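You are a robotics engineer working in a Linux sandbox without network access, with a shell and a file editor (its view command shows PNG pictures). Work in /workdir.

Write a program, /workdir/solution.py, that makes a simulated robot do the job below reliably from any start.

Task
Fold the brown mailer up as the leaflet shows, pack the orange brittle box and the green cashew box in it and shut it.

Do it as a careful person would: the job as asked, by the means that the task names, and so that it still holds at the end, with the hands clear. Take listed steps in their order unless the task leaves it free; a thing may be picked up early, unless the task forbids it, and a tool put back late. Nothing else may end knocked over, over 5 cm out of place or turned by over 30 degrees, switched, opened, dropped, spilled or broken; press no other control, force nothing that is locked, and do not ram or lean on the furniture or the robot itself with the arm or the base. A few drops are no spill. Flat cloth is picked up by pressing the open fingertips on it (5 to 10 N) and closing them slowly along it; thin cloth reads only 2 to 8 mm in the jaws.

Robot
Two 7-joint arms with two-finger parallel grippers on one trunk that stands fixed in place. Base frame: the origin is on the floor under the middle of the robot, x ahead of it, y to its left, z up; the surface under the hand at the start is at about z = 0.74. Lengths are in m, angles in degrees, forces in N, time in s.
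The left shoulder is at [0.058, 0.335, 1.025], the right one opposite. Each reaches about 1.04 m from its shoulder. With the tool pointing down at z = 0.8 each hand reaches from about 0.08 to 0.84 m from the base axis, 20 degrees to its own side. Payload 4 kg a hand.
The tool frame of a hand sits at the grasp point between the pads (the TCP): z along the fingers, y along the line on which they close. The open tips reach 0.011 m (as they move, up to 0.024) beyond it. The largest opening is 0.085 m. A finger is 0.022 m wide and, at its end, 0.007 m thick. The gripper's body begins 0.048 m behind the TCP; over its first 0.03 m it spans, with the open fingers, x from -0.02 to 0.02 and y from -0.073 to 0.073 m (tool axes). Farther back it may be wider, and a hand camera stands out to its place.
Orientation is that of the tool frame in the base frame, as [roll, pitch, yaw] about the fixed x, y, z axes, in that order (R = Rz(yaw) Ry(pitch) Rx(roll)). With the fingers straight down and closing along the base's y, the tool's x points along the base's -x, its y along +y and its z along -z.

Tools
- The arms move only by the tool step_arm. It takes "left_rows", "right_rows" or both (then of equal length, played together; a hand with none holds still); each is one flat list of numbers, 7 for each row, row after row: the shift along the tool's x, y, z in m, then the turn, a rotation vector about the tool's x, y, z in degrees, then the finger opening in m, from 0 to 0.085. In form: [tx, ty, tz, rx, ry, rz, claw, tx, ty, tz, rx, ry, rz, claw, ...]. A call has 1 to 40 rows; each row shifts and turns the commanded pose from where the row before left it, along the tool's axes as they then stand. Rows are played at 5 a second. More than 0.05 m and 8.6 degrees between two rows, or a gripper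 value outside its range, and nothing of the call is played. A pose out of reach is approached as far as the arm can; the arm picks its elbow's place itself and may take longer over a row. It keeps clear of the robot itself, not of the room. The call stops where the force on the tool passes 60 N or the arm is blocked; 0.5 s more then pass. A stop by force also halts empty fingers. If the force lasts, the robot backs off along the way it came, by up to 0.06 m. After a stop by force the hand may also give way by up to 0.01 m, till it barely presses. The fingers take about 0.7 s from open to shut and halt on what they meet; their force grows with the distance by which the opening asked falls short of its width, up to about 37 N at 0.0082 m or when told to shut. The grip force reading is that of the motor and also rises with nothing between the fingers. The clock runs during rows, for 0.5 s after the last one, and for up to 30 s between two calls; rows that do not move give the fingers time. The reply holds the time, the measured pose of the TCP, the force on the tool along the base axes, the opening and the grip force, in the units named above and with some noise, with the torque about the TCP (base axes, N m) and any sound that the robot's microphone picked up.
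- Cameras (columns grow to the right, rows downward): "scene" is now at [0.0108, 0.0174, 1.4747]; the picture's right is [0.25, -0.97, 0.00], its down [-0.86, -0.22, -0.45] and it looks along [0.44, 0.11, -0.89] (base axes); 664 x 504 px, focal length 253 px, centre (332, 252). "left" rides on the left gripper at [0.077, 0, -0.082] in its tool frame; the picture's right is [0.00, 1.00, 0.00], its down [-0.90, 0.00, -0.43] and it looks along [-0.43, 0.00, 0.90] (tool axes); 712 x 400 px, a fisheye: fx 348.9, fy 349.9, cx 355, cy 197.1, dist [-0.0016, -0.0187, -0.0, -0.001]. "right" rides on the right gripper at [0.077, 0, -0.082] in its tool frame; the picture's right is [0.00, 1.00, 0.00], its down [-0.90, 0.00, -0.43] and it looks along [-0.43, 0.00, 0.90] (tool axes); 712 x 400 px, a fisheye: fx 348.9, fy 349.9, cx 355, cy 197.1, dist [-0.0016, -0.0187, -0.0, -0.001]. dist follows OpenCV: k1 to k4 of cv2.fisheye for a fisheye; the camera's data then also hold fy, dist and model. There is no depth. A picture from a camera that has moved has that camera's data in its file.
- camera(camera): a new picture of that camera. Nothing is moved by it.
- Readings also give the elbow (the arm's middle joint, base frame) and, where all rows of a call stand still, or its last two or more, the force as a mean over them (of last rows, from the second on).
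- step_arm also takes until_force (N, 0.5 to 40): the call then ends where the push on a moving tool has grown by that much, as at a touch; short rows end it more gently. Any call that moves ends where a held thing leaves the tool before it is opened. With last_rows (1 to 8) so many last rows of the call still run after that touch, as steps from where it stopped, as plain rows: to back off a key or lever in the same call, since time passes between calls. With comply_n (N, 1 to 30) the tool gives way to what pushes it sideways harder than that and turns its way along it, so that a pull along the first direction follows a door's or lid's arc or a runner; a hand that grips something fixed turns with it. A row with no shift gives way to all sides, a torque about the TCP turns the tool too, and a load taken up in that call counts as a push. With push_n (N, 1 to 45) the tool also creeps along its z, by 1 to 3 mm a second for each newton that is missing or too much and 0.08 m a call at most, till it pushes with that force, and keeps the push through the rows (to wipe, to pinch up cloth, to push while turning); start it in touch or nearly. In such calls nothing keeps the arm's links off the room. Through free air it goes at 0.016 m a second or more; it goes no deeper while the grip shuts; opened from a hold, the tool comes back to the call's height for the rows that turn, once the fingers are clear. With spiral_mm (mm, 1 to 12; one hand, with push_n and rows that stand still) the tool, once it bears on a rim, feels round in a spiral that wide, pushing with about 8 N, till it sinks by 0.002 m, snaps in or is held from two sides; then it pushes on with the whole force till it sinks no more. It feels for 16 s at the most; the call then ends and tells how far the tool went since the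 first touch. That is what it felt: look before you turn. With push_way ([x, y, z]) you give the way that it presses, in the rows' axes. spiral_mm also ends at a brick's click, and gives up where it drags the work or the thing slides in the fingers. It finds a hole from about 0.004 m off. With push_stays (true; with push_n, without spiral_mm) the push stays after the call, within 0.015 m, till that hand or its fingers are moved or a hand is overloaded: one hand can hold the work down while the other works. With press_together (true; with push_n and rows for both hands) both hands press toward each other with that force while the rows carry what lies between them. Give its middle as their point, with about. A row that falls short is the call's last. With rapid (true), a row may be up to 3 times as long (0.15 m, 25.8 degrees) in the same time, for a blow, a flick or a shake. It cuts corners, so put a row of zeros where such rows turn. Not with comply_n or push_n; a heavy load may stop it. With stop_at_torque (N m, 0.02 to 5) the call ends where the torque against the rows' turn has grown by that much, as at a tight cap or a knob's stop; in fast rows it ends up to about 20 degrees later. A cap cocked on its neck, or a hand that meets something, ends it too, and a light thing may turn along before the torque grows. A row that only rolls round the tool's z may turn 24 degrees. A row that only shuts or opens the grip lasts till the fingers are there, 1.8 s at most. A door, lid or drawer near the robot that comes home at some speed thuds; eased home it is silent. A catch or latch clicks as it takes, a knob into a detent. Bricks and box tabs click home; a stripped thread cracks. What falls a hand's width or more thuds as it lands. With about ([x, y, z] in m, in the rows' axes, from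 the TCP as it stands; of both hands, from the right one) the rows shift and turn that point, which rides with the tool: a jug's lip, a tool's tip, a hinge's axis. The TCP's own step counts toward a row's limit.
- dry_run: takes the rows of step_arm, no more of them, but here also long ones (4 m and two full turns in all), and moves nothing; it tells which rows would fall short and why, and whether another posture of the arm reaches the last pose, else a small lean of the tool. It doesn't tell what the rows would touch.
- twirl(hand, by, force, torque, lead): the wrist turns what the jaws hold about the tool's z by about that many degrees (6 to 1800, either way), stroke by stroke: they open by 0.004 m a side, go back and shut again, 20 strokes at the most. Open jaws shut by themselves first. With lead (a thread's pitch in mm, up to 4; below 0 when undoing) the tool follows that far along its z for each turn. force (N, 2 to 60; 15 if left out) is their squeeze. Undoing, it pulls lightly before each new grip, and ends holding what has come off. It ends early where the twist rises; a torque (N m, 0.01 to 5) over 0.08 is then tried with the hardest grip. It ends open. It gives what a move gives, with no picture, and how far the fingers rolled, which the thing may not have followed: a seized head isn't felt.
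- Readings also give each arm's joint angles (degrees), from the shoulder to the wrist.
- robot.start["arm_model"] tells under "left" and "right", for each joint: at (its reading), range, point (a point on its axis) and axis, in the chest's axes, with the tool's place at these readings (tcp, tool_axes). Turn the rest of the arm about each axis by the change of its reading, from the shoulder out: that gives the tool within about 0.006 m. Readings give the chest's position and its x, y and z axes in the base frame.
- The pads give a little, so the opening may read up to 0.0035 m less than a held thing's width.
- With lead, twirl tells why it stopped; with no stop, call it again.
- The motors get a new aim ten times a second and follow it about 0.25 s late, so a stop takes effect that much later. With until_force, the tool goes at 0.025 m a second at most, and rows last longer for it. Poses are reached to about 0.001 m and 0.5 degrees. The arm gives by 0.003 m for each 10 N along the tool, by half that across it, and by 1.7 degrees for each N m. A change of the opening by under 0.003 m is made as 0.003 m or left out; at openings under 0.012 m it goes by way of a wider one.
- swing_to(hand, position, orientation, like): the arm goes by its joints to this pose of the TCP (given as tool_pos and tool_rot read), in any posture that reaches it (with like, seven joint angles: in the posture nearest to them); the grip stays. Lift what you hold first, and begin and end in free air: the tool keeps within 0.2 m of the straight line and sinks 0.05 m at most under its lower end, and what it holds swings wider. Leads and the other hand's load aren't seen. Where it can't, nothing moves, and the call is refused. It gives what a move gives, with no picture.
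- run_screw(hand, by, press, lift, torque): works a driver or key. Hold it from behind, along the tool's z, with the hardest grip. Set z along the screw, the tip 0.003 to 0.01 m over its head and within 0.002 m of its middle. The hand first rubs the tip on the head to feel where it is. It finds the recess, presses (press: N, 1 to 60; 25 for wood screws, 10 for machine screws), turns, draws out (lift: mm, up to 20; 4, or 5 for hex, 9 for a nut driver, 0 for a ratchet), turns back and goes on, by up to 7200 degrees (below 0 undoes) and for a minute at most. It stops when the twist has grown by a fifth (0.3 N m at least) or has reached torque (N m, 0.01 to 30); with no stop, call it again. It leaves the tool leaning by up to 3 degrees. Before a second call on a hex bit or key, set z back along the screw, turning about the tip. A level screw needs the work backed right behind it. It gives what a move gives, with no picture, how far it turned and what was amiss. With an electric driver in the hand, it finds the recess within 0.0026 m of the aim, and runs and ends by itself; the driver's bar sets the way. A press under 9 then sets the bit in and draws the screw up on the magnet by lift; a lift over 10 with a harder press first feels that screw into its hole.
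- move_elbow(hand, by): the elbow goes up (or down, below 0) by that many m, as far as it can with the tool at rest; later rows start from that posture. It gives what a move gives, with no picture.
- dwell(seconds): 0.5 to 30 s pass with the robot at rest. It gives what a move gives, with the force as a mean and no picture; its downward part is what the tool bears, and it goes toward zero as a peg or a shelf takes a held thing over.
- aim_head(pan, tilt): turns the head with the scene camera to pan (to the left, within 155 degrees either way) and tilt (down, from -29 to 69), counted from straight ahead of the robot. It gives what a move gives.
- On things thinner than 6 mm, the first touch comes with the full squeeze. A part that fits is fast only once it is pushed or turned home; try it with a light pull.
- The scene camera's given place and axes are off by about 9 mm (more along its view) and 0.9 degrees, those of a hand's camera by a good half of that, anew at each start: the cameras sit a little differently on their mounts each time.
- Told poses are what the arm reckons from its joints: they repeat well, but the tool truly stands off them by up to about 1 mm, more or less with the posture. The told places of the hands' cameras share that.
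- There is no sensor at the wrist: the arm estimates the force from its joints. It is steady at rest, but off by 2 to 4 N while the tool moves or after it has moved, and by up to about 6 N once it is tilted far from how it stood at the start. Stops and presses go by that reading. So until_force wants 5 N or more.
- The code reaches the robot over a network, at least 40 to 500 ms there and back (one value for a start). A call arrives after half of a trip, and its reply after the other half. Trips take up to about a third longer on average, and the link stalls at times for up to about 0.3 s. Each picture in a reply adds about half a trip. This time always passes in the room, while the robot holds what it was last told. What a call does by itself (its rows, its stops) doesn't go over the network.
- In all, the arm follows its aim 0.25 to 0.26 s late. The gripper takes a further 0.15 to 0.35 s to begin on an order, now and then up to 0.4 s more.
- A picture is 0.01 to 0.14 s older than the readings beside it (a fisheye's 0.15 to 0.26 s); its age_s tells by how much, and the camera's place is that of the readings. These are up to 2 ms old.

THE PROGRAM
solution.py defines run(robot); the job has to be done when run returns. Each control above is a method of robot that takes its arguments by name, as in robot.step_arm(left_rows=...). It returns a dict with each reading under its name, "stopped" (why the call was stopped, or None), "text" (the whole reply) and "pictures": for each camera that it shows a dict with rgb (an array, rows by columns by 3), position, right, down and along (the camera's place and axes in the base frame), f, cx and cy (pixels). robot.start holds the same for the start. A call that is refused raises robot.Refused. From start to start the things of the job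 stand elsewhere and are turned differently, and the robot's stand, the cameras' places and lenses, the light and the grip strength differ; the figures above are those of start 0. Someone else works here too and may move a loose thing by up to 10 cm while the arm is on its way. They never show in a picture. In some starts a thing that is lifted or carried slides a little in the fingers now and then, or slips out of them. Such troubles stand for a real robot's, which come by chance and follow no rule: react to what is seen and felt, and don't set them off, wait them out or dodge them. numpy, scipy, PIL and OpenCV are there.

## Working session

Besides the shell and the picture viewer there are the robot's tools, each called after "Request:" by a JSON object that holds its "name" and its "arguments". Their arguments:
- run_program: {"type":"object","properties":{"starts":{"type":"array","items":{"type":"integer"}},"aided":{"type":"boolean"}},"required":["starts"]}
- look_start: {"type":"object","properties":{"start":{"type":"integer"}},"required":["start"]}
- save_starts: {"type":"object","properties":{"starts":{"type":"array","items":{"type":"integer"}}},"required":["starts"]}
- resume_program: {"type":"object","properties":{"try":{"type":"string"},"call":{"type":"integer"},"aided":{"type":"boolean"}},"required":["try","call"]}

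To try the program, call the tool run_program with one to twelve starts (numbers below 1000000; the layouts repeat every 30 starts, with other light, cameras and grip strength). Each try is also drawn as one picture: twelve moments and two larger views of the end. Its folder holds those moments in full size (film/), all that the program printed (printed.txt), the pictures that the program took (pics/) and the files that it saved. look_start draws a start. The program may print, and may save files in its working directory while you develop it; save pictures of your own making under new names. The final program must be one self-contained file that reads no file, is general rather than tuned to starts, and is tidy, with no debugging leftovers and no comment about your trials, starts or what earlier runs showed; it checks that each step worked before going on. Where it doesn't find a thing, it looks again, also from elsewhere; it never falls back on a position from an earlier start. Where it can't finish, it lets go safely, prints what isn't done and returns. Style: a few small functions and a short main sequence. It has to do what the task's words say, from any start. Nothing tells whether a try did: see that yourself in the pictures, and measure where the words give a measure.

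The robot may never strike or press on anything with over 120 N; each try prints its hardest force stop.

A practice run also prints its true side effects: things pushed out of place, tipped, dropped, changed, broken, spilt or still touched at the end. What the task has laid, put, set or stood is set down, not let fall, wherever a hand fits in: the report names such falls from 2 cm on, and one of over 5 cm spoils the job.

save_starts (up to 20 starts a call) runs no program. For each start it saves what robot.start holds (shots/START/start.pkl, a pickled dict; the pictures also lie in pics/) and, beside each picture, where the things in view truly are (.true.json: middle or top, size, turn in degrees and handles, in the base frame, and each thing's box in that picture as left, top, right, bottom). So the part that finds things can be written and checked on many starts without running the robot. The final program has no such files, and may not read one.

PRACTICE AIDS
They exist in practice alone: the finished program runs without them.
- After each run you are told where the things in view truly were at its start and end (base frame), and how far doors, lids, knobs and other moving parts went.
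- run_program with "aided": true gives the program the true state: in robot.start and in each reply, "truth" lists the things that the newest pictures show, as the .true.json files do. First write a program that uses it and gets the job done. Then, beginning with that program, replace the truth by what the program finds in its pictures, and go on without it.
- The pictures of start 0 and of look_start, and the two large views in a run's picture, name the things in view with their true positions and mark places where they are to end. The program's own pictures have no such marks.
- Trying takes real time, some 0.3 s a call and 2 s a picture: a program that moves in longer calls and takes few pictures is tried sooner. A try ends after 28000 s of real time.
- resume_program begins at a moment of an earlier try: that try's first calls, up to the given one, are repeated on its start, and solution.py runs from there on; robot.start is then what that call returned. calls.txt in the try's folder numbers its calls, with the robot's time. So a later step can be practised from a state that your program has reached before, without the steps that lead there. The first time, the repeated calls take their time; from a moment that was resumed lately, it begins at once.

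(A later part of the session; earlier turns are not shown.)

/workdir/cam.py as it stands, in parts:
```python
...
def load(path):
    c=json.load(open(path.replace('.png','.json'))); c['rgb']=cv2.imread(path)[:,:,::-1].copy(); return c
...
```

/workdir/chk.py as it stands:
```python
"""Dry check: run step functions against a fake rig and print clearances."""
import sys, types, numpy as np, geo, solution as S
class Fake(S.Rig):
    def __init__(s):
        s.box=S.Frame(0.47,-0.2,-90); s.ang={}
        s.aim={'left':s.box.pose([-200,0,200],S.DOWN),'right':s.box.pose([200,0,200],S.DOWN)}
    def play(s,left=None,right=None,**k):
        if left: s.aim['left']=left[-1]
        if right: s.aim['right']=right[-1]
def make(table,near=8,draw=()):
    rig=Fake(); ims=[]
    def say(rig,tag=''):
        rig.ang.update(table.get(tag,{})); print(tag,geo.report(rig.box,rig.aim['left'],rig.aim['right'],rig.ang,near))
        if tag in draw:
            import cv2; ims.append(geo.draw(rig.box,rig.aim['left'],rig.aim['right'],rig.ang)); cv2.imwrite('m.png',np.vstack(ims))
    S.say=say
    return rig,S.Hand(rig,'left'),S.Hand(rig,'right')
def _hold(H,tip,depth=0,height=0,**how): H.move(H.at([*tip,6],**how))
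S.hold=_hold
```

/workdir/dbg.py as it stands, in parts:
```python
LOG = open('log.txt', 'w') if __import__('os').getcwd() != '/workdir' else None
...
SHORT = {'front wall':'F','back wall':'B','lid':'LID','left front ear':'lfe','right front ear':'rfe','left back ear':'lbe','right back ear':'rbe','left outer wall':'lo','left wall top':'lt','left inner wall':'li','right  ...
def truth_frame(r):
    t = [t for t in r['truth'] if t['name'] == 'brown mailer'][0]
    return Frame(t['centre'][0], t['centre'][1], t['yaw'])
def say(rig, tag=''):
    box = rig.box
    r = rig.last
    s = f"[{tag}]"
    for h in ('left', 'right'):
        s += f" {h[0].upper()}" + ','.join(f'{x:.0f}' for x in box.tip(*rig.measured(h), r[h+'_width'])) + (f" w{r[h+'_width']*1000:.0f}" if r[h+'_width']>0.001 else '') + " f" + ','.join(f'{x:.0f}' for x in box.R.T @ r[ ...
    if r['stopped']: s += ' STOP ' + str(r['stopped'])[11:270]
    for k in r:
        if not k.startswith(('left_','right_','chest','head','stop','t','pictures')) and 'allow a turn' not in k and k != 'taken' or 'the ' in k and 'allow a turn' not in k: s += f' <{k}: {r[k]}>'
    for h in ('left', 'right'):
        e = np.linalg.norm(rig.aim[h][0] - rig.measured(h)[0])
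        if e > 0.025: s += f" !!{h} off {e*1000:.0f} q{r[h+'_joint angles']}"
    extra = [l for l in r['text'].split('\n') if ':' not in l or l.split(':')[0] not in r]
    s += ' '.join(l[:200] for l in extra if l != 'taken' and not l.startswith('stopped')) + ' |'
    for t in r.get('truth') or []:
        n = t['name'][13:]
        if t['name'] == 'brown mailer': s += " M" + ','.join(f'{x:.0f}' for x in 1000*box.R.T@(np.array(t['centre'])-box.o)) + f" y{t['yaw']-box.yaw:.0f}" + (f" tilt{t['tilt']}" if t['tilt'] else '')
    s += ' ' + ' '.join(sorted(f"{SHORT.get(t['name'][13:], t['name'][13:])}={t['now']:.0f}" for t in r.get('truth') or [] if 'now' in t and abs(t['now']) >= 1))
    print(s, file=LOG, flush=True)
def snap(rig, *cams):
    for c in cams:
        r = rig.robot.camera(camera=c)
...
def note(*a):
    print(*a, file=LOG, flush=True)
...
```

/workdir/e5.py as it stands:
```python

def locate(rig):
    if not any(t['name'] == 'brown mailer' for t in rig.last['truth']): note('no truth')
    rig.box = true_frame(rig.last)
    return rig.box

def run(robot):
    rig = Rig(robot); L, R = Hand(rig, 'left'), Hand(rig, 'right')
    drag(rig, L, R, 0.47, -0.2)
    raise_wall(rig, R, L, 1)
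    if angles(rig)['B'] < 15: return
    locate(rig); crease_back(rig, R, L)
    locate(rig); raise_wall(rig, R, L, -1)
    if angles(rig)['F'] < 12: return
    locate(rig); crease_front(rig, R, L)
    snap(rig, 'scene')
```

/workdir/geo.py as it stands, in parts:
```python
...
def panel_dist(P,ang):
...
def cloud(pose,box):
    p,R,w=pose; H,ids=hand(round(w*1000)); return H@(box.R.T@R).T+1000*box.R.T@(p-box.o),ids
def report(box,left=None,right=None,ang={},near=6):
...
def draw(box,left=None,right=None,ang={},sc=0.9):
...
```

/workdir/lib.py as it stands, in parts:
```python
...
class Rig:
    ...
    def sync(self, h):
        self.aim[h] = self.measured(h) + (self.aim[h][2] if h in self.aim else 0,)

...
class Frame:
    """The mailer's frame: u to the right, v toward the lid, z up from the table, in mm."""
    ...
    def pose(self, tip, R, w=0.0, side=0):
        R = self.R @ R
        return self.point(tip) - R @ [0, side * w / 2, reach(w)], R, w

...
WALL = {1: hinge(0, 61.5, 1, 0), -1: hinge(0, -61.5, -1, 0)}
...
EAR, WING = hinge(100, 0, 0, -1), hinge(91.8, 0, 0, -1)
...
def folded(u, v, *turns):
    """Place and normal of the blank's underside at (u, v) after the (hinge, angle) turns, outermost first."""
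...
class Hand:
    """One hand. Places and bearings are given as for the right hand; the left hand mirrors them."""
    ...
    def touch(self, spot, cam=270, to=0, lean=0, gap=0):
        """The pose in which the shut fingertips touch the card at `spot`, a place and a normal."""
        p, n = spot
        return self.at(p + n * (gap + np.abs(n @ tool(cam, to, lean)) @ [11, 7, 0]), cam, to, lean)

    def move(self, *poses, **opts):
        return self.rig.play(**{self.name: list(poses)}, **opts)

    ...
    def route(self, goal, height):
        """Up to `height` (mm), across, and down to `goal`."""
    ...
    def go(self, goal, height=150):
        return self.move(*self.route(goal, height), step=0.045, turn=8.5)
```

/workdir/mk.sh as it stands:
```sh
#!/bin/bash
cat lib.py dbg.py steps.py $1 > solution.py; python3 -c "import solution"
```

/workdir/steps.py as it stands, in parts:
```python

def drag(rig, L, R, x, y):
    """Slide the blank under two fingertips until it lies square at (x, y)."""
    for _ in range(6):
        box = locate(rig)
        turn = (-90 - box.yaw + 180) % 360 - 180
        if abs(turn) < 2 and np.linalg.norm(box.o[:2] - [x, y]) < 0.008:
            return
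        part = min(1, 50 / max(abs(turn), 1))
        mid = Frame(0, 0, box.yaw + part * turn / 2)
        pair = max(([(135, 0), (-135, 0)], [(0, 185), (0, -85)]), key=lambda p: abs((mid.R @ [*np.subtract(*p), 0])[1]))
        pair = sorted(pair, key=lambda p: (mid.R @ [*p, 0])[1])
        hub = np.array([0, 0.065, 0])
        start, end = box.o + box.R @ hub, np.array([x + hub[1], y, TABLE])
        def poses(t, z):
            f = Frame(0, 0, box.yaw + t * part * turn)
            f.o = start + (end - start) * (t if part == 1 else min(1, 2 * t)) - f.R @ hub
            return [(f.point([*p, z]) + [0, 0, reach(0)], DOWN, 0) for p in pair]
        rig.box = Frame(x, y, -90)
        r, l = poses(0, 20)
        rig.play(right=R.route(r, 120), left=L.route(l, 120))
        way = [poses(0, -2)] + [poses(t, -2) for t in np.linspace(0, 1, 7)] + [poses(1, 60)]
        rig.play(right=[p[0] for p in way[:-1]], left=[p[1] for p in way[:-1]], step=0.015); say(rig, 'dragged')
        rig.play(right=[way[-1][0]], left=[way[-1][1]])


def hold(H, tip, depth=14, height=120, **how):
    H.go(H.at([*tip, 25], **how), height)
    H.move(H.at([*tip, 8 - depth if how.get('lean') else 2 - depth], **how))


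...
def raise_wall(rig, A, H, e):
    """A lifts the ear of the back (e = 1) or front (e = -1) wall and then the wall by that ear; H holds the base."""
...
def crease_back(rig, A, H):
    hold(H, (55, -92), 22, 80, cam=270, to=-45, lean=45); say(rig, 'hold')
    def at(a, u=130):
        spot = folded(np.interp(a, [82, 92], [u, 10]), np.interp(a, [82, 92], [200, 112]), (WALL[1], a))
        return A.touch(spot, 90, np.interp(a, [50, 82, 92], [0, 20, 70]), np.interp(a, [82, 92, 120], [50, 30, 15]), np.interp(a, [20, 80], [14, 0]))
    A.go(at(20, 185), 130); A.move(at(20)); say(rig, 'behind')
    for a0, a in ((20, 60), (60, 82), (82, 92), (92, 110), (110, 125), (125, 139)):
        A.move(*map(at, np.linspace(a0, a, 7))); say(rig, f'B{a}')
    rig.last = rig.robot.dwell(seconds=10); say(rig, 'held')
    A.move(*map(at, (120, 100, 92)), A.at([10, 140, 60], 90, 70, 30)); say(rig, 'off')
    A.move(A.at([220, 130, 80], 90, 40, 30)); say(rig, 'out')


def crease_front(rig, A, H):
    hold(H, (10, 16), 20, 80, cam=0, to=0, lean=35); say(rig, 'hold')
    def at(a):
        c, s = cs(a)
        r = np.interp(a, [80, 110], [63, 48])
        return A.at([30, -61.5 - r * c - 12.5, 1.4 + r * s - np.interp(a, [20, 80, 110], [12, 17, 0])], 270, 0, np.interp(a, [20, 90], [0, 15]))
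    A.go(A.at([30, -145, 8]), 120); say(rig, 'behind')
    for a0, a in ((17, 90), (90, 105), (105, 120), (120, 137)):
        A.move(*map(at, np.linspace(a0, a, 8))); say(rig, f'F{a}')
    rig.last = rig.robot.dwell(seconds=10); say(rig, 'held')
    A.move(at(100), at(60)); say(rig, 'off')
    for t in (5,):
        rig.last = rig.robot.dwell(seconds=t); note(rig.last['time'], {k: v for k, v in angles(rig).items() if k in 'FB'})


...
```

```bash
cd /workdir && python3 - <<'E'
s=open('steps.py').read()
s=s.replace("hold(H, (10, 16), 20, 80, cam=0, to=0, lean=35)","hold(H, (15, 15), 18, 120, cam=270, to=0, lean=28)")
s=s.replace("270, 0, np.interp(a, [20, 90], [0, 15]))","270, 0, np.interp(a, [20, 90], [0, 25]))")
s=s.replace("(120, 137))","(120, 141))")
s=s[:s.index("    for t in (5,):")]
s+='''

def fold_ear(rig, A, e, wall=79):
    def at(a, d=45):
        spot = folded(100 + d, e * 74, (EAR, a), (WALL[e], wall))
        return A.touch(spot, 270, e * np.interp(a, [0, 135], [50, -10]), np.interp(a, [0, 135], [35, 25]))
    A.go(at(-15), 130); say(rig, 'behind')
    for a0, a in ((-15, 20), (20, 45), (45, 90), (90, 138)):
        A.move(*map(at, np.linspace(a0, a, 6))); say(rig, f'ear{e}_{a}')
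    A.move(*map(at, (120, 100, 80, 65)), at(62, 72)); say(rig, 'off')


def fold_ears(rig, A, H):
    hold(H, (5, 0), 14, 120, cam=270, to=0, lean=15); say(rig, 'hold')
    for e in (1, -1):
        fold_ear(rig, A, e)
'''
open('steps.py','w').write(s)
E
sed -i "s/    snap(rig, 'scene')/    locate(rig); fold_ears(rig, R, L)\n    locate(rig); fold_ears(rig, L, R)\n    snap(rig, 'scene')/" e5.py
./mk.sh e5.py; cat > c.py <<'E'
from chk import *
import types
S.note=lambda *a:0; S.angles=lambda r:{}
rig,L,R=make({'hold':dict(B=79,F=17,rfe=10),'F90':dict(F=90),'F105':dict(F=105,rfe=10),'F120':dict(F=120,rfe=0),'F141':dict(F=135),'off':dict(F=79)})
rig.robot=types.SimpleNamespace(dwell=lambda **k:{'time':0})
S.crease_front(rig,R,L)
t={'hold':dict(B=79,F=79,lbe=78,lfe=78)}
for a in (20,45,90,138): t[f'ear1_{a}']=dict(rbe=min(a,135)); t[f'ear-1_{a}']=dict(rfe=min(a,135),rbe=78)
rig,L,R=make(t)
S.fold_ears(rig,R,L)
E
python3 c.py | ./flt
```

```text
hold  L: base/folP 2.3 LID/body 4.6 table/padP 2.7 table/folP 5.0 R: | hands 203 (L cam, R cam)
behind  L: base/folP 2.3 LID/body 4.6 table/padP 2.7 table/folP 5.0 R: | hands 57 (L cam, R link)
F90  L: base/folP 2.3 LID/body 4.6 table/padP 2.7 table/folP 5.0 R: F/padP 0.2 F/folP 2.2 | hands 64 (L link, R body)
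F105  L: base/folP 2.3 LID/body 4.6 table/padP 2.7 table/folP 5.0 R: F/padN -1.3 F/folN 1.2 | hands 52 (L link, R link)
F120  L: base/folP 2.3 LID/body 4.6 table/padP 2.7 table/folP 5.0 R: F/padN -1.2 F/folN 1.5 | hands 41 (L link, R link)
F141  L: base/folP 2.3 LID/body 4.6 table/padP 2.7 table/folP 5.0 R: F/padN -1.3 F/folN -0.9 | hands 28 (L link, R link)
held  L: base/folP 2.3 LID/body 4.6 table/padP 2.7 table/folP 5.0 R: F/padN -1.3 F/folN -0.9 | hands 28 (L link, R link)
off  L: base/folP 2.3 LID/body 4.6 table/padP 2.7 table/folP 5.0 R: | hands 52 (L cam, R link)
hold  L: base/padP 1.5 base/folP 4.4 table/padP 4.2 table/folP 7.1 R: | hands 138 (L wrist, R cam)
behind  L: base/padP 1.5 base/folP 4.4 table/padP 4.2 table/folP 7.1 R: table/padN 1.5 table/folN 4.8 | hands 131 (L link, R link)
ear1_20  L: base/padP 1.5 base/folP 4.4 table/padP 4.2 table/folP 7.1 R: rbe/padP 0.0 rbe/folP 2.0 rw/link -1.3 ro/padN 7.3 table/padN 7.3 | hands 117 (L link, R link)
ear1_45  L: base/padP 1.5 base/folP 4.4 table/padP 4.2 table/folP 7.1 R: rbe/padP -0.0 rbe/folP 0.4 rw/link -0.9 | hands 101 (L link, R link)
ear1_90  L: base/padP 1.5 base/folP 4.4 table/padP 4.2 table/folP 7.1 R: rbe/padP 0.0 rbe/folP -1.3 rw/body -1.2 | hands 61 (L link, R link)
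ear1_138  L: base/padP 1.5 base/folP 4.4 table/padP 4.2 table/folP 7.1 R: rbe/padP -1.3 rbe/folP -1.2 rw/body 6.0 | hands 23 (L link, R link)
off  L: base/padP 1.5 base/folP 4.4 table/padP 4.2 table/folP 7.1 R: | hands 97 (L link, R link)
behind  L: base/padP 1.5 base/folP 4.4 table/padP 4.2 table/folP 7.1 R: table/padN 1.5 table/folN 4.8 | hands 131 (L link, R link)
ear-1_20  L: base/padP 1.5 base/folP 4.4 table/padP 4.2 table/folP 7.1 R: rfe/padP -0.0 rfe/folP 2.0 ro/padN 7.3 table/padN 7.3 | hands 117 (L link, R link)
ear-1_45  L: base/padP 1.5 base/folP 4.4 table/padP 4.2 table/folP 7.1 R: rfe/padP -0.0 rfe/folP 0.4 | hands 101 (L link, R link)
ear-1_90  L: base/padP 1.5 base/folP 4.4 table/padP 4.2 table/folP 7.1 R: rfe/padP 0.0 rfe/folP -1.3 | hands 61 (L link, R link)
ear-1_138  L: base/padP 1.5 base/folP 4.4 table/padP 4.2 table/folP 7.1 R: rfe/padP -1.3 rfe/folP -1.2 | hands 23 (L link, R link)
off  L: base/padP 1.5 base/folP 4.4 table/padP 4.2 table/folP 7.1 R: | hands 97 (L link, R link)
```

```bash
cd /workdir && cat > c2.py <<'E'
from chk import *
import itertools
rig,L,R=make({})
for e in (1,-1):
  ear='rbe' if e>0 else 'rfe'
  for a in (-15,20,45,70,90,110,135):
    res=[]
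    for cam,to,lean in itertools.product([270,315,0] if e>0 else [270,225,315],[-20,0,20,40,60],[25,35,45]):
        spot=S.folded(147,e*76,(S.EAR,a),(S.WALL[e],79))
        P,ids=geo.cloud(R.touch(spot,cam,e*to,lean),rig.box); d=geo.panel_dist(P,{'B':79,'F':79,ear:max(a,0),**({'rbe':78} if e<0 else {})})
        c=min(min(d[k].min() for k in('LID','T','rw','B','F','rfe' if e>0 else 'rbe')), 2+d[ear][ids>=4].min(),12)
        res.append((round(c),round(d[ear][(ids>=2)&(ids<4)].min()),cam,to,lean))
    print(e,a,*[r for r in sorted(res)[::-1][:7]])
E
python3 c2.py
```

```text
1 -15 (12, 17, 270, 60, 45) (12, 16, 270, 60, 35) (12, 16, 270, 60, 25) (12, 16, 270, 40, 45) (12, 16, 270, 40, 35) (12, 13, 315, 60, 45) (12, 13, 0, 60, 45)
1 20 (12, 3, 270, 60, 45) (12, 1, 270, 0, 45) (12, 0, 0, 60, 45) (12, -1, 315, 20, 45) (12, -1, 315, 20, 35) (12, -1, 315, 0, 45) (12, -1, 0, 20, 45)
1 45 (12, 1, 270, 0, 45) (12, 1, 0, 20, 45) (12, 0, 270, 0, 35) (12, 0, 0, 0, 45) (12, -1, 315, 40, 45) (12, -1, 315, 20, 45) (12, -1, 315, 0, 45)
1 70 (12, 3, 0, 20, 35) (12, 3, 0, 0, 45) (12, 3, 0, 0, 35) (12, 2, 0, -20, 45) (12, 2, 0, -20, 35) (12, 1, 270, 20, 45) (12, 1, 270, 0, 45)
1 90 (12, 4, 0, 0, 45) (12, 3, 0, 20, 45) (12, 3, 0, -20, 45) (12, 3, 0, -20, 35) (12, 3, 0, -20, 25) (12, 2, 315, 0, 45) (12, 2, 315, -20, 45)
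1 110 (12, 3, 315, 0, 35) (12, 3, 315, -20, 45) (12, 3, 315, -20, 35) (12, 3, 0, -20, 45) (12, 3, 0, -20, 35) (12, 3, 0, -20, 25) (12, 2, 315, 0, 25)
1 135 (12, 4, 315, -20, 45) (12, 3, 315, -20, 35) (12, 3, 315, -20, 25) (12, 3, 270, -20, 45) (12, 2, 270, -20, 35) (12, 2, 0, -20, 45) (12, 1, 270, -20, 25)
-1 -15 (12, 17, 270, 60, 45) (12, 16, 270, 60, 35) (12, 16, 270, 60, 25) (12, 16, 270, 40, 45) (12, 16, 270, 40, 35) (12, 13, 225, 60, 45) (12, 12, 315, 60, 45)
-1 20 (12, 3, 315, 60, 45) (12, 3, 270, 60, 45) (12, 3, 270, 40, 45) (12, 2, 315, 60, 35) (12, 2, 315, 40, 45) (12, 2, 315, 40, 35) (12, 2, 270, 60, 35)
-1 45 (12, 3, 315, 60, 45) (12, 3, 315, 40, 45) (12, 3, 315, 40, 35) (12, 3, 315, 20, 45) (12, 3, 315, 20, 35) (12, 3, 315, 0, 45) (12, 3, 315, -20, 45)
-1 70 (12, 3, 315, 40, 45) (12, 3, 315, 20, 45) (12, 3, 315, 0, 45) (12, 3, 315, 0, 35) (12, 3, 315, -20, 45) (12, 2, 315, 40, 35) (12, 2, 315, 20, 35)
-1 90 (12, 2, 315, 20, 45) (12, 2, 225, 40, 45) (12, 2, 225, 20, 45) (12, 1, 315, 20, 35) (12, 1, 225, 20, 35) (12, 0, 270, 20, 45) (12, 0, 270, 0, 45)
-1 110 (12, 3, 225, 20, 45) (12, 3, 225, 20, 35) (12, 1, 270, 20, 45) (11, 1, 270, 0, 45) (11, 0, 315, 20, 45) (11, 0, 270, 0, 35) (11, -1, 270, 0, 25)
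-1 135 (12, 3, 270, 0, 45) (12, 3, 225, 0, 45) (12, 3, 225, 0, 35) (12, 3, 225, -20, 25) (12, 2, 270, 0, 35) (11, 1, 270, -20, 25) (10, 3, 225, 0, 25)
```

```bash
cd /workdir && sed -i 's/folded(100 + d, e \* 74/folded(100 + d, e * 77/; s/e \* np.interp(a, \[0, 135\], \[50, -10\]), np.interp(a, \[0, 135\], \[35, 25\]))/e * np.interp(a, [0, 45, 135], [45, 10, -15]), 43)/; s/def at(a, d=45)/def at(a, d=47)/; s/hold(H, (15, 15), 18, 120/hold(H, (15, 11), 18, 120/' steps.py; ./mk.sh e5.py; python3 c.py | ./flt | tail -12 | sed 's/L:.*R://'
```

```text
behind   table/padN 3.1 table/folN 5.5 | hands 143 (L link, R link)
ear1_20   rbe/padP 0.0 rbe/folP 2.4 rw/link 3.4 | hands 132 (L link, R link)
ear1_45   rbe/padP -0.0 rbe/folP 1.0 | hands 120 (L link, R link)
ear1_90   rbe/padP -0.0 rbe/folP 0.1 | hands 82 (L link, R link)
ear1_138   rbe/padP -1.3 rbe/folP 0.6 | hands 45 (L link, R link)
off   | hands 119 (L link, R link)
behind   table/padN 3.1 table/folN 5.5 | hands 143 (L link, R link)
ear-1_20   rfe/padP -0.0 rfe/folP 2.4 | hands 132 (L link, R link)
ear-1_45   rfe/padP 0.0 rfe/folP 1.0 | hands 120 (L link, R link)
ear-1_90   rfe/padP -0.0 rfe/folP 0.1 | hands 82 (L link, R link)
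ear-1_138   rfe/padP -1.3 rfe/folP 0.6 | hands 45 (L link, R link)
off   | hands 119 (L link, R link)
```

Request:
{"name": "run_program", "arguments": {"starts": [2], "aided": true}}

```text
start 2: the program ran to its end; ended at 190 s after 79 calls; force stops 4, the hardest at 82 N; side effects: none; picture: runs/028_start2/film.png
truly, at the start (base frame, m): brown mailer middle [0.482, -0.13, 0.741], turned -85.0 degrees; orange brittle box middle [0.53, 0.176, 0.749], turned -7.0 degrees; brown mailer inside top [0.486, -0.13, 0.743], turned -85.0 degrees; green cashew box middle [0.421, 0.306, 0.75], turned -1.0 degrees; brown mailer right outer wall middle [0.494, -0.264, 0.741], turned to 0.0 degrees (shut 90.0, open 0.0); brown mailer right wall top middle [0.497, -0.299, 0.741], turned to 0.0 degrees (shut 90.0, open 0.0); brown mailer right front ear middle [0.402, -0.265, 0.741], turned to -0.0 degrees (shut 90.0, open 0.0); brown mailer right back ear middle [0.585, -0.248, 0.741], turned to 0.0 degrees (shut 90.0, open 0.0); brown mailer right inner wall middle [0.5, -0.333, 0.741], turned to 0.0 degrees (shut 90.0, open 0.0); brown mailer front wall middle [0.389, -0.139, 0.741], turned to 0.0 degrees (shut 90.0, open 0.0); brown mailer back wall middle [0.574, -0.121, 0.741], turned to -0.0 degrees (shut 90.0, open 0.0); leaflet middle [0.728, 0.278, 0.873], turned -92.0 degrees; brown mailer right lid wing middle [0.677, -0.228, 0.741], turned to 0.0 degrees (shut 90.0, open 0.0); brown mailer left inner wall middle [0.463, 0.073, 0.741], turned to 0.0 degrees (shut 90.0, open 0.0); brown mailer lid middle [0.665, -0.113, 0.741], turned to -0.0 degrees (shut 90.0, open 0.0); brown mailer left wall top middle [0.466, 0.039, 0.741],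 turned to 0.0 degrees (shut 90.0, open 0.0)
truly, at the end (base frame, m): brown mailer middle [0.459, -0.182, 0.742], turned -86.0 degrees; orange brittle box middle [0.53, 0.176, 0.749], turned -7.0 degrees; brown mailer inside top [0.463, -0.182, 0.743], turned -86.0 degrees; green cashew box middle [0.421, 0.306, 0.75], turned -1.0 degrees; brown mailer left outer wall middle [0.449, -0.048, 0.742], turned to 0.0 degrees (shut 90.0, open 0.0); brown mailer left wall top middle [0.446, -0.013, 0.742], turned to 0.3 degrees (shut 90.0, open 0.0); brown mailer left back ear middle [0.539, -0.049, 0.752], turned to -0.1 degrees (shut 90.0, open 0.0); brown mailer left inner wall middle [0.444, 0.021, 0.742], turned to -0.1 degrees (shut 90.0, open 0.0); brown mailer left front ear middle [0.376, -0.061, 0.769], turned to -1.4 degrees (shut 90.0, open 0.0); brown mailer left lid wing middle [0.606, -0.055, 0.813], turned to 0.0 degrees (shut 90.0, open 0.0); brown mailer front wall middle [0.386, -0.188, 0.77], turned to 67.1 degrees (shut 90.0, open 0.0); brown mailer back wall middle [0.55, -0.175, 0.752], turned to 20.3 degrees (shut 90.0, open 0.0); brown mailer right front ear middle [0.401, -0.314, 0.771], turned to 10.1 degrees (shut 90.0, open 0.0); brown mailer right outer wall middle [0.47, -0.317, 0.741], turned to -0.0 degrees (shut 90.0, open 0.0); brown mailer right back ear middle [0.557, -0.302, 0.756], turned to 8.8 degrees (shut 90.0, open 0.0); brown mailer lid middle [0.615, -0.17, 0.812], turned to 33.9 degrees (shut 90.0, open 0.0)
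truly, parts that move: brown mailer right outer wall turns from 90 (shut) to 0 (open) degrees: 0 at the start, -2.5 to 0.8 on the way, -0 at the end; brown mailer right wall top turns from 90 (shut) to 0 (open) degrees: 0 at the start, 0 to 2.2 on the way, 0.7 at the end; brown mailer right front ear turns from 90 (shut) to 0 (open) degrees: -0 at the start, -1.7 to 65.2 on the way, 10.1 at the end; brown mailer right back ear turns from 90 (shut) to 0 (open) degrees: 0 at the start, -1.8 to 64.7 on the way, 8.8 at the end; brown mailer right inner wall turns from 90 (shut) to 0 (open) degrees: 0 at the start, 0 to 0 on the way, -0 at the end; brown mailer front wall turns from 90 (shut) to 0 (open) degrees: 0 at the start, 0 to 135.4 on the way, 67.1 at the end; brown mailer back wall turns from 90 (shut) to 0 (open) degrees: -0 at the start, -0 to 135.8 on the way, 20.3 at the end; brown mailer right lid wing turns from 90 (shut) to 0 (open) degrees: 0 at the start, 0 to 10.3 on the way, 0.2 at the end
```

```bash
cd /workdir && ./lg 1 200 | tail -n +31
```

```text
[up] L-16,-30,6 f-6,-3,36 R124,-60,50 f-1,-0,-1 | M4,2,1 y0 B=76 F=16 lbe=-1 lfe=1 rbe=9 rfe=12 rw=1
[hold] L-14,14,4 f-8,-2,27 R120,-62,49 f-1,-0,0 | M0,0,1 y0 B=76 F=16 lbe=-1 lfe=1 rbe=9 rfe=12
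[behind] L-13,14,4 f-8,-2,27 R30,-147,7 f-0,1,1 | M0,0,1 y0 B=76 F=16 lbe=-1 lfe=1 rbe=9 rfe=12
[F90] L-12,17,4 f-4,0,25 R30,-77,48 f-2,-3,-1 | M2,4,1 y1 B=74 F=84 lbe=-1 lfe=1 rbe=9 rfe=12
[F105] L-12,17,4 f-3,1,24 R30,-65,47 f1,-4,1 | M2,4,1 y1 B=74 F=97 lbe=-1 lfe=1 rbe=9 rfe=12
[F120] L-12,17,5 f-3,1,25 R30,-55,45 f-1,-8,6 | M2,4,2 y1 tilt1 B=74 F=110 lbe=-1 lfe=1 rbe=9 rfe=11 ro=-2 rt=2
[F141] L-13,17,4 f-3,3,25 R30,-39,33 f-2,-2,5 | M2,4,1 y1 B=74 F=135 lbe=-1 rbe=9
[held] L-12,17,4 f-3,3,25 R30,-39,33 f-1,-2,4 | M2,4,1 y1 B=74 F=135 lbe=-1 lfe=-2 rbe=9 rfe=-2
[off] L-12,17,4 f-2,3,24 R30,-107,40 f-1,0,-0 | M2,4,1 y1 B=74 F=80 lbe=-1 lfe=-1 rbe=9 rfe=9
[hold] L-4,3,3 f-3,-1,18 R26,-112,40 f-2,1,-0 | M0,0,1 y-0 B=74 F=80 lbe=-1 lfe=-1 rbe=9 rfe=9
[behind] L-3,5,5 f-0,2,3 R145,104,52 f-1,-0,0 STOP row 11 (right hand): the force on the tool passed its limit at 64 N (the readings are from after the stop); the commanded pose is now the measured on
[ear1_20] L-3,4,4 f-0,1,3 R149,60,18 f-2,-0,1 | M-8,-7,1 y-6 B=11 F=80 LID=35 lfe=-1 rbe=3 rfe=9
[ear1_45] L-3,4,4 f0,2,3 R143,40,21 f-1,2,-1 | M-8,-7,1 y-6 B=14 F=80 LID=35 lfe=-1 rbe=8 rfe=9
[ear1_90] L-3,4,4 f1,2,3 R107,18,26 f-2,1,-1 | M-8,-7,1 y-6 B=14 F=80 LID=35 lfe=-1 rbe=8 rfe=9
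[ear1_138] L-3,4,4 f1,2,3 R73,24,25 f-2,1,-2 | M-8,-7,1 y-6 B=14 F=80 LID=35 lfe=-1 rbe=8 rfe=9
[off] L-3,4,4 f1,1,3 R144,7,28 f-1,1,-2 | M-8,-7,1 y-6 B=14 F=80 LID=35 lfe=-1 rbe=8 rfe=9
[behind] L-3,4,4 f0,1,4 R142,-90,12 f-1,0,-2 | M-8,-6,1 y-6 B=15 F=80 LID=35 lfe=-1 rbe=9 rfe=10
[ear-1_20] L-3,4,4 f0,1,3 R149,-61,18 f-1,-0,-2 | M-8,-6,1 y-6 B=15 F=80 LID=35 lfe=-1 rbe=9 rfe=10
[ear-1_45] L-3,4,4 f0,0,4 R143,-42,21 f-0,-1,-3 | M-8,-6,1 y-6 B=15 F=80 LID=35 lfe=-1 rbe=9 rfe=10
[ear-1_90] L-3,4,4 f0,1,4 R107,-19,26 f-1,0,-2 | M-8,-6,1 y-6 B=15 F=80 LID=35 lfe=-1 rbe=9 rfe=10
[ear-1_138] L-3,4,4 f0,1,4 R73,-26,24 f-2,2,-2 | M-8,-6,1 y-6 B=15 F=80 LID=35 lfe=-1 rbe=9 rfe=10
[off] L-3,4,4 f-0,0,4 R144,-8,29 f-1,0,-1 | M-8,-6,1 y-6 B=15 F=80 LID=35 lfe=-1 rbe=9 rfe=10
[hold] L-12,16,4 f0,0,4 R28,10,100 f2,-2,5 STOP row 3 (right hand): the force on the tool passed its limit at 76 N (the readings are from after the stop) (hand on the other arm); the commanded pose is
[behind] L-141,88,12 f0,1,4 R28,10,98 f-1,0,-1 <the left forearm leant on something, up to 12 N: >the left forearm leant on something, up to 12 N | M-11,8,22 y-0 tilt19 B=19 F=80 LID=34 lfe=-1 rfe=10
[ear1_20] L-148,60,18 f1,1,2 R28,10,98 f-1,1,-1 | M-11,8,22 y-0 tilt19 B=19 F=80 lfe=-1 rbe=9 rfe=10
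[ear1_45] L-142,40,20 f1,1,2 R28,10,98 f-1,1,-0 | M-11,8,22 y-0 tilt19 B=19 F=80 lfe=-1 rbe=9 rfe=10
[ear1_90] L-106,18,25 f-0,2,2 R28,10,98 f-1,1,-0 | M-11,6,14 y-0 tilt12 B=19 F=80 lfe=-1 rbe=9 rfe=10
[ear1_138] L-72,25,23 f1,2,2 R28,10,98 f-1,-0,-1 | M-10,4,1 y-0 B=20 F=80 LID=34 lfe=-1 rbe=9 rfe=10
[off] L-130,-5,24 f1,3,3 R29,11,98 f-2,0,-0 <the left upper arm leant on something, up to 56 N: > <hardest press of base, trunk or arm so far: 56 N>the left upper arm leant on something, up to 56 N | 
[behind] L-129,-7,30 f2,2,1 R28,10,98 f-1,0,-0 STOP row 2 (left hand): the arm was blocked (upper arm on something outside); the commanded pose is now the measured one <the left upper arm leant on som
[ear-1_20] L-148,-62,16 f-0,2,2 R28,10,98 f-1,1,0 <the left upper arm leant on something, up to 12 N: > <hardest press of base, trunk or arm so far: 64 N>the left upper arm leant on something, up to 1
[ear-1_45] L-142,-41,20 f1,1,2 R28,10,98 f-1,1,0 <hardest press of base, trunk or arm so far: 64 N> | M-13,-14,2 y9 B=20 F=67 LID=34 lfe=-1 rbe=9 rfe=10
[ear-1_90] L-106,-19,24 f-0,1,3 R28,10,98 f-1,1,0 <hardest press of base, trunk or arm so far: 64 N> | M-13,-14,2 y9 B=20 F=67 LID=34 lfe=-1 rbe=9 rfe=10
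[ear-1_138] L-73,-26,22 f-0,2,2 R28,10,98 f-1,1,0 <hardest press of base, trunk or arm so far: 64 N> | M-13,-14,2 y9 B=20 F=67 LID=34 lfe=-1 rbe=9 rfe=10
[off] L-144,-8,26 f-0,2,2 R28,10,98 f-1,1,0 <hardest press of base, trunk or arm so far: 64 N> | M-13,-14,2 y9 B=20 F=67 LID=34 lfe=-1 rbe=9 rfe=10
```

```bash
cd /workdir && cat > chk.py <<'E'
"""Dry check: run step functions against a fake rig and print clearances (whole paths for go())."""
import sys, types, numpy as np, geo, solution as S
from scipy.spatial.transform import Rotation as Rot
S.note=lambda *a:0; S.angles=lambda r:{}
def worst(rig,h,poses,near=4):
    out={}; at=rig.aim[h]; other=rig.aim['left' if h=='right' else 'right']
    tree=geo.cKDTree(geo.cloud(other,rig.box)[0][::3])
    for k,to in enumerate(poses):
        rv=Rot.from_matrix(at[1].T@to[1]).as_rotvec(); n=int(max(np.linalg.norm(to[0]-at[0])/0.012,np.linalg.norm(rv)/0.1))+1
        for t in np.arange(1,n+1)/n:
            P,ids=geo.cloud((at[0]+t*(to[0]-at[0]),at[1]@Rot.from_rotvec(t*rv).as_matrix(),round(at[2]+t*(to[2]-at[2]),2)),rig.box); P,ids=P[::3],ids[::3]
            d=geo.panel_dist(P,rig.ang); d['HAND']=tree.query(P,distance_upper_bound=30)[0]-8; d['table']=np.where(ids<4,9,P[:,2])
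            for name,v in d.items():
                i=v.argmin()
                if name=='base' and ids[i]<4: continue
                if v[i]<min(near,out.get(name,(99,))[0]): out[name]=(v[i],geo.NAMES[ids[i]],k)
        at=to
    return ' '.join(f'{n}/{p}@{k}:{v:.0f}' for n,(v,p,k) in out.items())
class Fake(S.Rig):
    def __init__(s):
        s.box=S.Frame(0.47,-0.2,-90); s.ang={}; s.last={'stopped':None}
        s.aim={'left':s.box.pose([-220,-40,200],S.DOWN),'right':s.box.pose([220,-40,200],S.DOWN)}
        s.robot=types.SimpleNamespace(dwell=lambda **k:{'time':0},camera=lambda **k:0)
    def play(s,left=None,right=None,**k):
        for h,p in (('left',left),('right',right)):
            if p:
                if k.get('step')==0.045:
                    w=worst(s,h,p)
                    if w: print('   PATH',h,w)
                s.aim[h]=p[-1]
def make(table,near=6,draw=(),ang={},show='LR'):
    rig=Fake(); ims=[]; rig.ang.update(ang)
    def say(rig,tag=''):
        rig.ang.update(table.get(tag,{})); print(tag,geo.report(rig.box,rig.aim['left'],rig.aim['right'],rig.ang,near))
        if tag in draw:
            import cv2; ims.append(geo.draw(rig.box,rig.aim['left'],rig.aim['right'],rig.ang)); cv2.imwrite('m.png',np.vstack(ims))
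    S.say=say
    return rig,S.Hand(rig,'left'),S.Hand(rig,'right')
def _hold(H,tip,depth=0,height=120,**how): H.go(H.at([*tip,25],**how),height); H.move(H.at([*tip,6],**how))
S.hold=_hold
E
cat > flt <<'E'
#!/bin/bash
sed -E -e 's/ (base|table)\/(pad|fol)[PN] [-0-9.]*//g' | cut -c1-200
E
python3 - <<'E'
s=open('/workdir/dbg.py').read()
s=s.replace("    extra = [l for l","    if r['left_elbow'][1] > 0.38: s += f\" ELB{r['left_elbow'][1]:.2f}\"\n    if QLOG: s += ' q' + ','.join(f'{x:.0f}' for x in r[QLOG+'_joint angles']) + ' e' + ','.join(f'{x:.2f}' for x in r[QLOG+'_elbow'])\n    extra = [l for l")
s=s.replace("def truth_frame","QLOG = None\ndef truth_frame")
s=s.replace("    s += ' '.join(l[:200] for l in extra if l != 'taken' and not l.startswith('stopped')) + ' |'","    s += ' '.join(l[:200] for l in extra if l != 'taken' and not l.startswith('stopped') and 'leant' not in l) + ' |'")
s=s.replace("    s += ' ' + ' '.join(sorted(f\"{SHORT.get(t['name'][13:], t['name'][13:])}={t['now']:.0f}\" for t in r.get('truth') or [] if 'now' in t and abs(t['now']) >= 1))",
"    now = {SHORT.get(t['name'][13:], t['name'][13:]): t['now'] for t in r.get('truth') or [] if 'now' in t}\n    for k in sorted(now):\n        if abs(now[k] - SEEN.get(k, 0)) >= 1.5: s += f' {k}={now[k]:.0f}'; SEEN[k] = now[k]")
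s=s.replace("QLOG = None","QLOG = None; SEEN = {}")
s=s.replace("    print(s, file=LOG, flush=True)\ndef snap","    print(s, file=LOG, flush=True)\n    if r['stopped'] and ('passed its limit' in r['stopped'] or 'blocked' in r['stopped']): raise SystemExit\ndef snap")
open('/workdir/dbg.py','w').write(s)
E
cat runs/028_start2/calls.txt | sed -n 46,56p; python3 - <<'E'
import pickle,numpy as np
d=pickle.load(open('/workdir/shots/2/start.pkl','rb')); print(d['left_joint angles'],d['left_elbow'],d['right_joint angles'],d['right_elbow']); print(d['arm_model']['left']['range'],d['arm_model']['right']['range'])
print(np.round(d['arm_model']['left']['point'],3),np.round(d['arm_model']['left']['axis'],2))
E
```

```text
46 117.7 s step_arm
47 119.9 s step_arm
48 122.0 s step_arm
49 132.6 s dwell
50 134.1 s step_arm
51 136.1 s step_arm
52 137.1 s step_arm
53 140.6 s step_arm
54 142.6 s step_arm
55 144.3 s step_arm
56 146.1 s step_arm
[-20.7, 35.3, -62.5, 84.0, 31.4, 79.6, 136.9] [0.2801, 0.423, 1.372] [-23.2, 32.3, -56.7, 91.6, 28.3, 71.5, 141.4] [0.2589, -0.4239, 1.3829]
[[-175.0, 175.0], [-126.0, 126.0], [-175.0, 175.0], [2.0, 145.0], [-175.0, 175.0], [-117.0, 117.0], [-175.0, 175.0]] [[-175.0, 175.0], [-126.0, 126.0], [-175.0, 175.0], [2.0, 145.0], [-175.0, 175.0], [-117.0, 117.0], [-175.0, 175.0]]
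[[ 0.06   0.33  -0.128]
 [ 0.058  0.335  0.   ]
 [ 0.169  0.384  0.172]
 [ 0.28   0.422  0.347]
 [ 0.426  0.278  0.313]
 [ 0.502  0.207  0.294]
 [ 0.502  0.207  0.126]] [[ 0.    0.   -1.  ]
 [-0.35  0.94  0.  ]
 [ 0.54  0.2   0.82]
 [ 0.51  0.69 -0.51]
 [ 0.72 -0.67 -0.18]
 [ 0.68  0.73  0.  ]
 [ 0.   -0.   -1.  ]]
```

```bash
cd /workdir && python3 - <<'E'
s=open('steps.py').read()
s=s.replace("    A.go(at(-15), 130); say(rig, 'behind')\n","    A.go(at(-15, 100), 110); A.move(at(-15)); say(rig, 'behind')\n")
s=s.replace("    A.move(*map(at, (120, 100, 80, 65)), at(62, 72)); say(rig, 'off')","    A.move(*map(at, (120, 100, 80, 65)), at(45, 100)); say(rig, 'off')")
s=s.replace("""    for e in (1, -1):
        fold_ear(rig, A, e)
""","""    for e in (1, -1):
        fold_ear(rig, A, e)
    park(rig, A, H)


def park(rig, *hands):
    rig.play(**{h.name: h.route(h.at([170, -50, 140], 270, 0, 10), 110) for h in hands}, step=0.045, turn=8.5); say(rig, 'parked')
""")
s=s.replace("    A.move(at(100), at(60)); say(rig, 'off')\n","    A.move(at(100), at(60)); say(rig, 'off')\n    park(rig, A, H)\n")
s=s.replace("    rig.last = rig.robot.dwell(seconds=10); say(rig, 'held')\n","    rig.last = rig.robot.dwell(seconds=5); say(rig, 'held')\n")
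open('steps.py','w').write(s)
s=open('e5.py').read()
s=s.replace("    drag(rig","    rig.last = robot.move_elbow(hand='left', by=0.2); rig.sync('left'); note(rig.last['left_elbow'], rig.last['left_joint angles'])\n    drag(rig")
open('e5.py','w').write(s)
E
./mk.sh e5.py; cat > c.py <<'E'
from chk import *
rig,L,R=make({'wall':dict(B=62,rbe=45),'let go':dict(B=24,rbe=30),'flat':dict(rbe=0),'up':dict(rbe=12,B=18),'B60':dict(B=60),'B82':dict(B=82),'B92':dict(B=92),'B139':dict(B=135),'off':dict(B=79)},near=-9)
S.raise_wall(rig,R,L,1); S.crease_back(rig,R,L)
S.say=lambda *a:0
S.raise_wall(rig,R,L,-1); rig.ang.update(F=17,rfe=10); print('F'); S.say=lambda r,t: t=='off' and rig.ang.update(F=80)
S.crease_front(rig,R,L); print('ears')
S.say=lambda r,t: (t=='ear1_138' and rig.ang.update(rbe=78)) or (t=='ear-1_138' and rig.ang.update(rfe=78))
S.fold_ears(rig,R,L); print('left ears')
S.say=lambda r,t: (t=='ear1_138' and rig.ang.update(lbe=78)) or (t=='ear-1_138' and rig.ang.update(lfe=78))
S.fold_ears(rig,L,R)
E
python3 c.py | ./flt | grep -vE 'hands [0-9]{3}'
```

```text
ear58  L: R: | hands 92 (L link, R folN)
F
ears
left ears
```

Request:
{"name": "run_program", "arguments": {"starts": [2], "aided": true}}

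```text
start 2: the program ran to its end; ended at 187 s after 87 calls; force stops 0; side effects: none; picture: runs/029_start2/film.png
truly, at the start (base frame, m): brown mailer middle [0.482, -0.13, 0.741], turned -85.0 degrees; orange brittle box middle [0.53, 0.176, 0.749], turned -7.0 degrees; brown mailer inside top [0.486, -0.13, 0.743], turned -85.0 degrees; green cashew box middle [0.421, 0.306, 0.75], turned -1.0 degrees; brown mailer right outer wall middle [0.494, -0.264, 0.741], turned to 0.0 degrees (shut 90.0, open 0.0); brown mailer right wall top middle [0.497, -0.299, 0.741], turned to 0.0 degrees (shut 90.0, open 0.0); brown mailer right front ear middle [0.402, -0.265, 0.741], turned to -0.0 degrees (shut 90.0, open 0.0); brown mailer right back ear middle [0.585, -0.248, 0.741], turned to 0.0 degrees (shut 90.0, open 0.0); brown mailer right inner wall middle [0.5, -0.333, 0.741], turned to 0.0 degrees (shut 90.0, open 0.0); brown mailer front wall middle [0.389, -0.139, 0.741], turned to 0.0 degrees (shut 90.0, open 0.0); brown mailer back wall middle [0.574, -0.121, 0.741], turned to -0.0 degrees (shut 90.0, open 0.0); leaflet middle [0.728, 0.278, 0.873], turned -92.0 degrees; brown mailer right lid wing middle [0.677, -0.228, 0.741], turned to 0.0 degrees (shut 90.0, open 0.0); brown mailer left inner wall middle [0.463, 0.073, 0.741], turned to 0.0 degrees (shut 90.0, open 0.0); brown mailer lid middle [0.665, -0.113, 0.741], turned to -0.0 degrees (shut 90.0, open 0.0); brown mailer left wall top middle [0.466, 0.039, 0.741], turned to 0.0 degrees (shut 90.0, open 0.0)
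truly, at the end (base frame, m): brown mailer middle [0.473, -0.204, 0.741], turned -81.0 degrees; orange brittle box middle [0.53, 0.176, 0.749], turned -7.0 degrees; brown mailer inside top [0.477, -0.203, 0.743], turned -81.0 degrees; green cashew box middle [0.421, 0.306, 0.75], turned -1.0 degrees; brown mailer right front ear middle [0.439, -0.321, 0.78], turned to 68.0 degrees (shut 90.0, open 0.0); brown mailer left lid wing middle [0.557, -0.073, 0.858], turned to 0.6 degrees (shut 90.0, open 0.0); brown mailer left front ear middle [0.378, -0.09, 0.768], turned to -1.4 degrees (shut 90.0, open 0.0); brown mailer left back ear middle [0.503, -0.087, 0.779], turned to 67.3 degrees (shut 90.0, open 0.0); brown mailer left wall top middle [0.446, -0.036, 0.742], turned to 0.5 degrees (shut 90.0, open 0.0); brown mailer left inner wall middle [0.44, -0.002, 0.742], turned to -0.0 degrees (shut 90.0, open 0.0); brown mailer left outer wall middle [0.451, -0.07, 0.742], turned to 0.0 degrees (shut 90.0, open 0.0); brown mailer right wall top middle [0.5, -0.371, 0.742], turned to 0.8 degrees (shut 90.0, open 0.0); brown mailer right back ear middle [0.538, -0.305, 0.779], turned to 66.5 degrees (shut 90.0, open 0.0); brown mailer right outer wall middle [0.495, -0.337, 0.742], turned to 0.0 degrees (shut 90.0, open 0.0); brown mailer right inner wall middle [0.506, -0.405, 0.742], turned to -0.0 degrees (shut 90.0, open 0.0); brown mailer right lid wing middle [0.593, -0.301, 0.858], turned to 1.4 degrees (shut 90.0, open 0.0)
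truly, parts that move: brown mailer right outer wall turns from 90 (shut) to 0 (open) degrees: 0 at the start, -2.5 to 0.8 on the way, 0 at the end; brown mailer right wall top turns from 90 (shut) to 0 (open) degrees: 0 at the start, 0 to 2.1 on the way, 0.8 at the end; brown mailer right front ear turns from 90 (shut) to 0 (open) degrees: -0 at the start, -1.8 to 136.6 on the way, 68 at the end; brown mailer right back ear turns from 90 (shut) to 0 (open) degrees: 0 at the start, -3.5 to 133.8 on the way, 66.5 at the end; brown mailer right inner wall turns from 90 (shut) to 0 (open) degrees: 0 at the start, 0 to 0 on the way, -0 at the end; brown mailer front wall turns from 90 (shut) to 0 (open) degrees: 0 at the start, 0 to 135.5 on the way, 62.7 at the end; brown mailer back wall turns from 90 (shut) to 0 (open) degrees: -0 at the start, -0 to 137.1 on the way, 70 at the end; brown mailer right lid wing turns from 90 (shut) to 0 (open) degrees: 0 at the start, 0 to 10.3 on the way, 1.4 at the end
```

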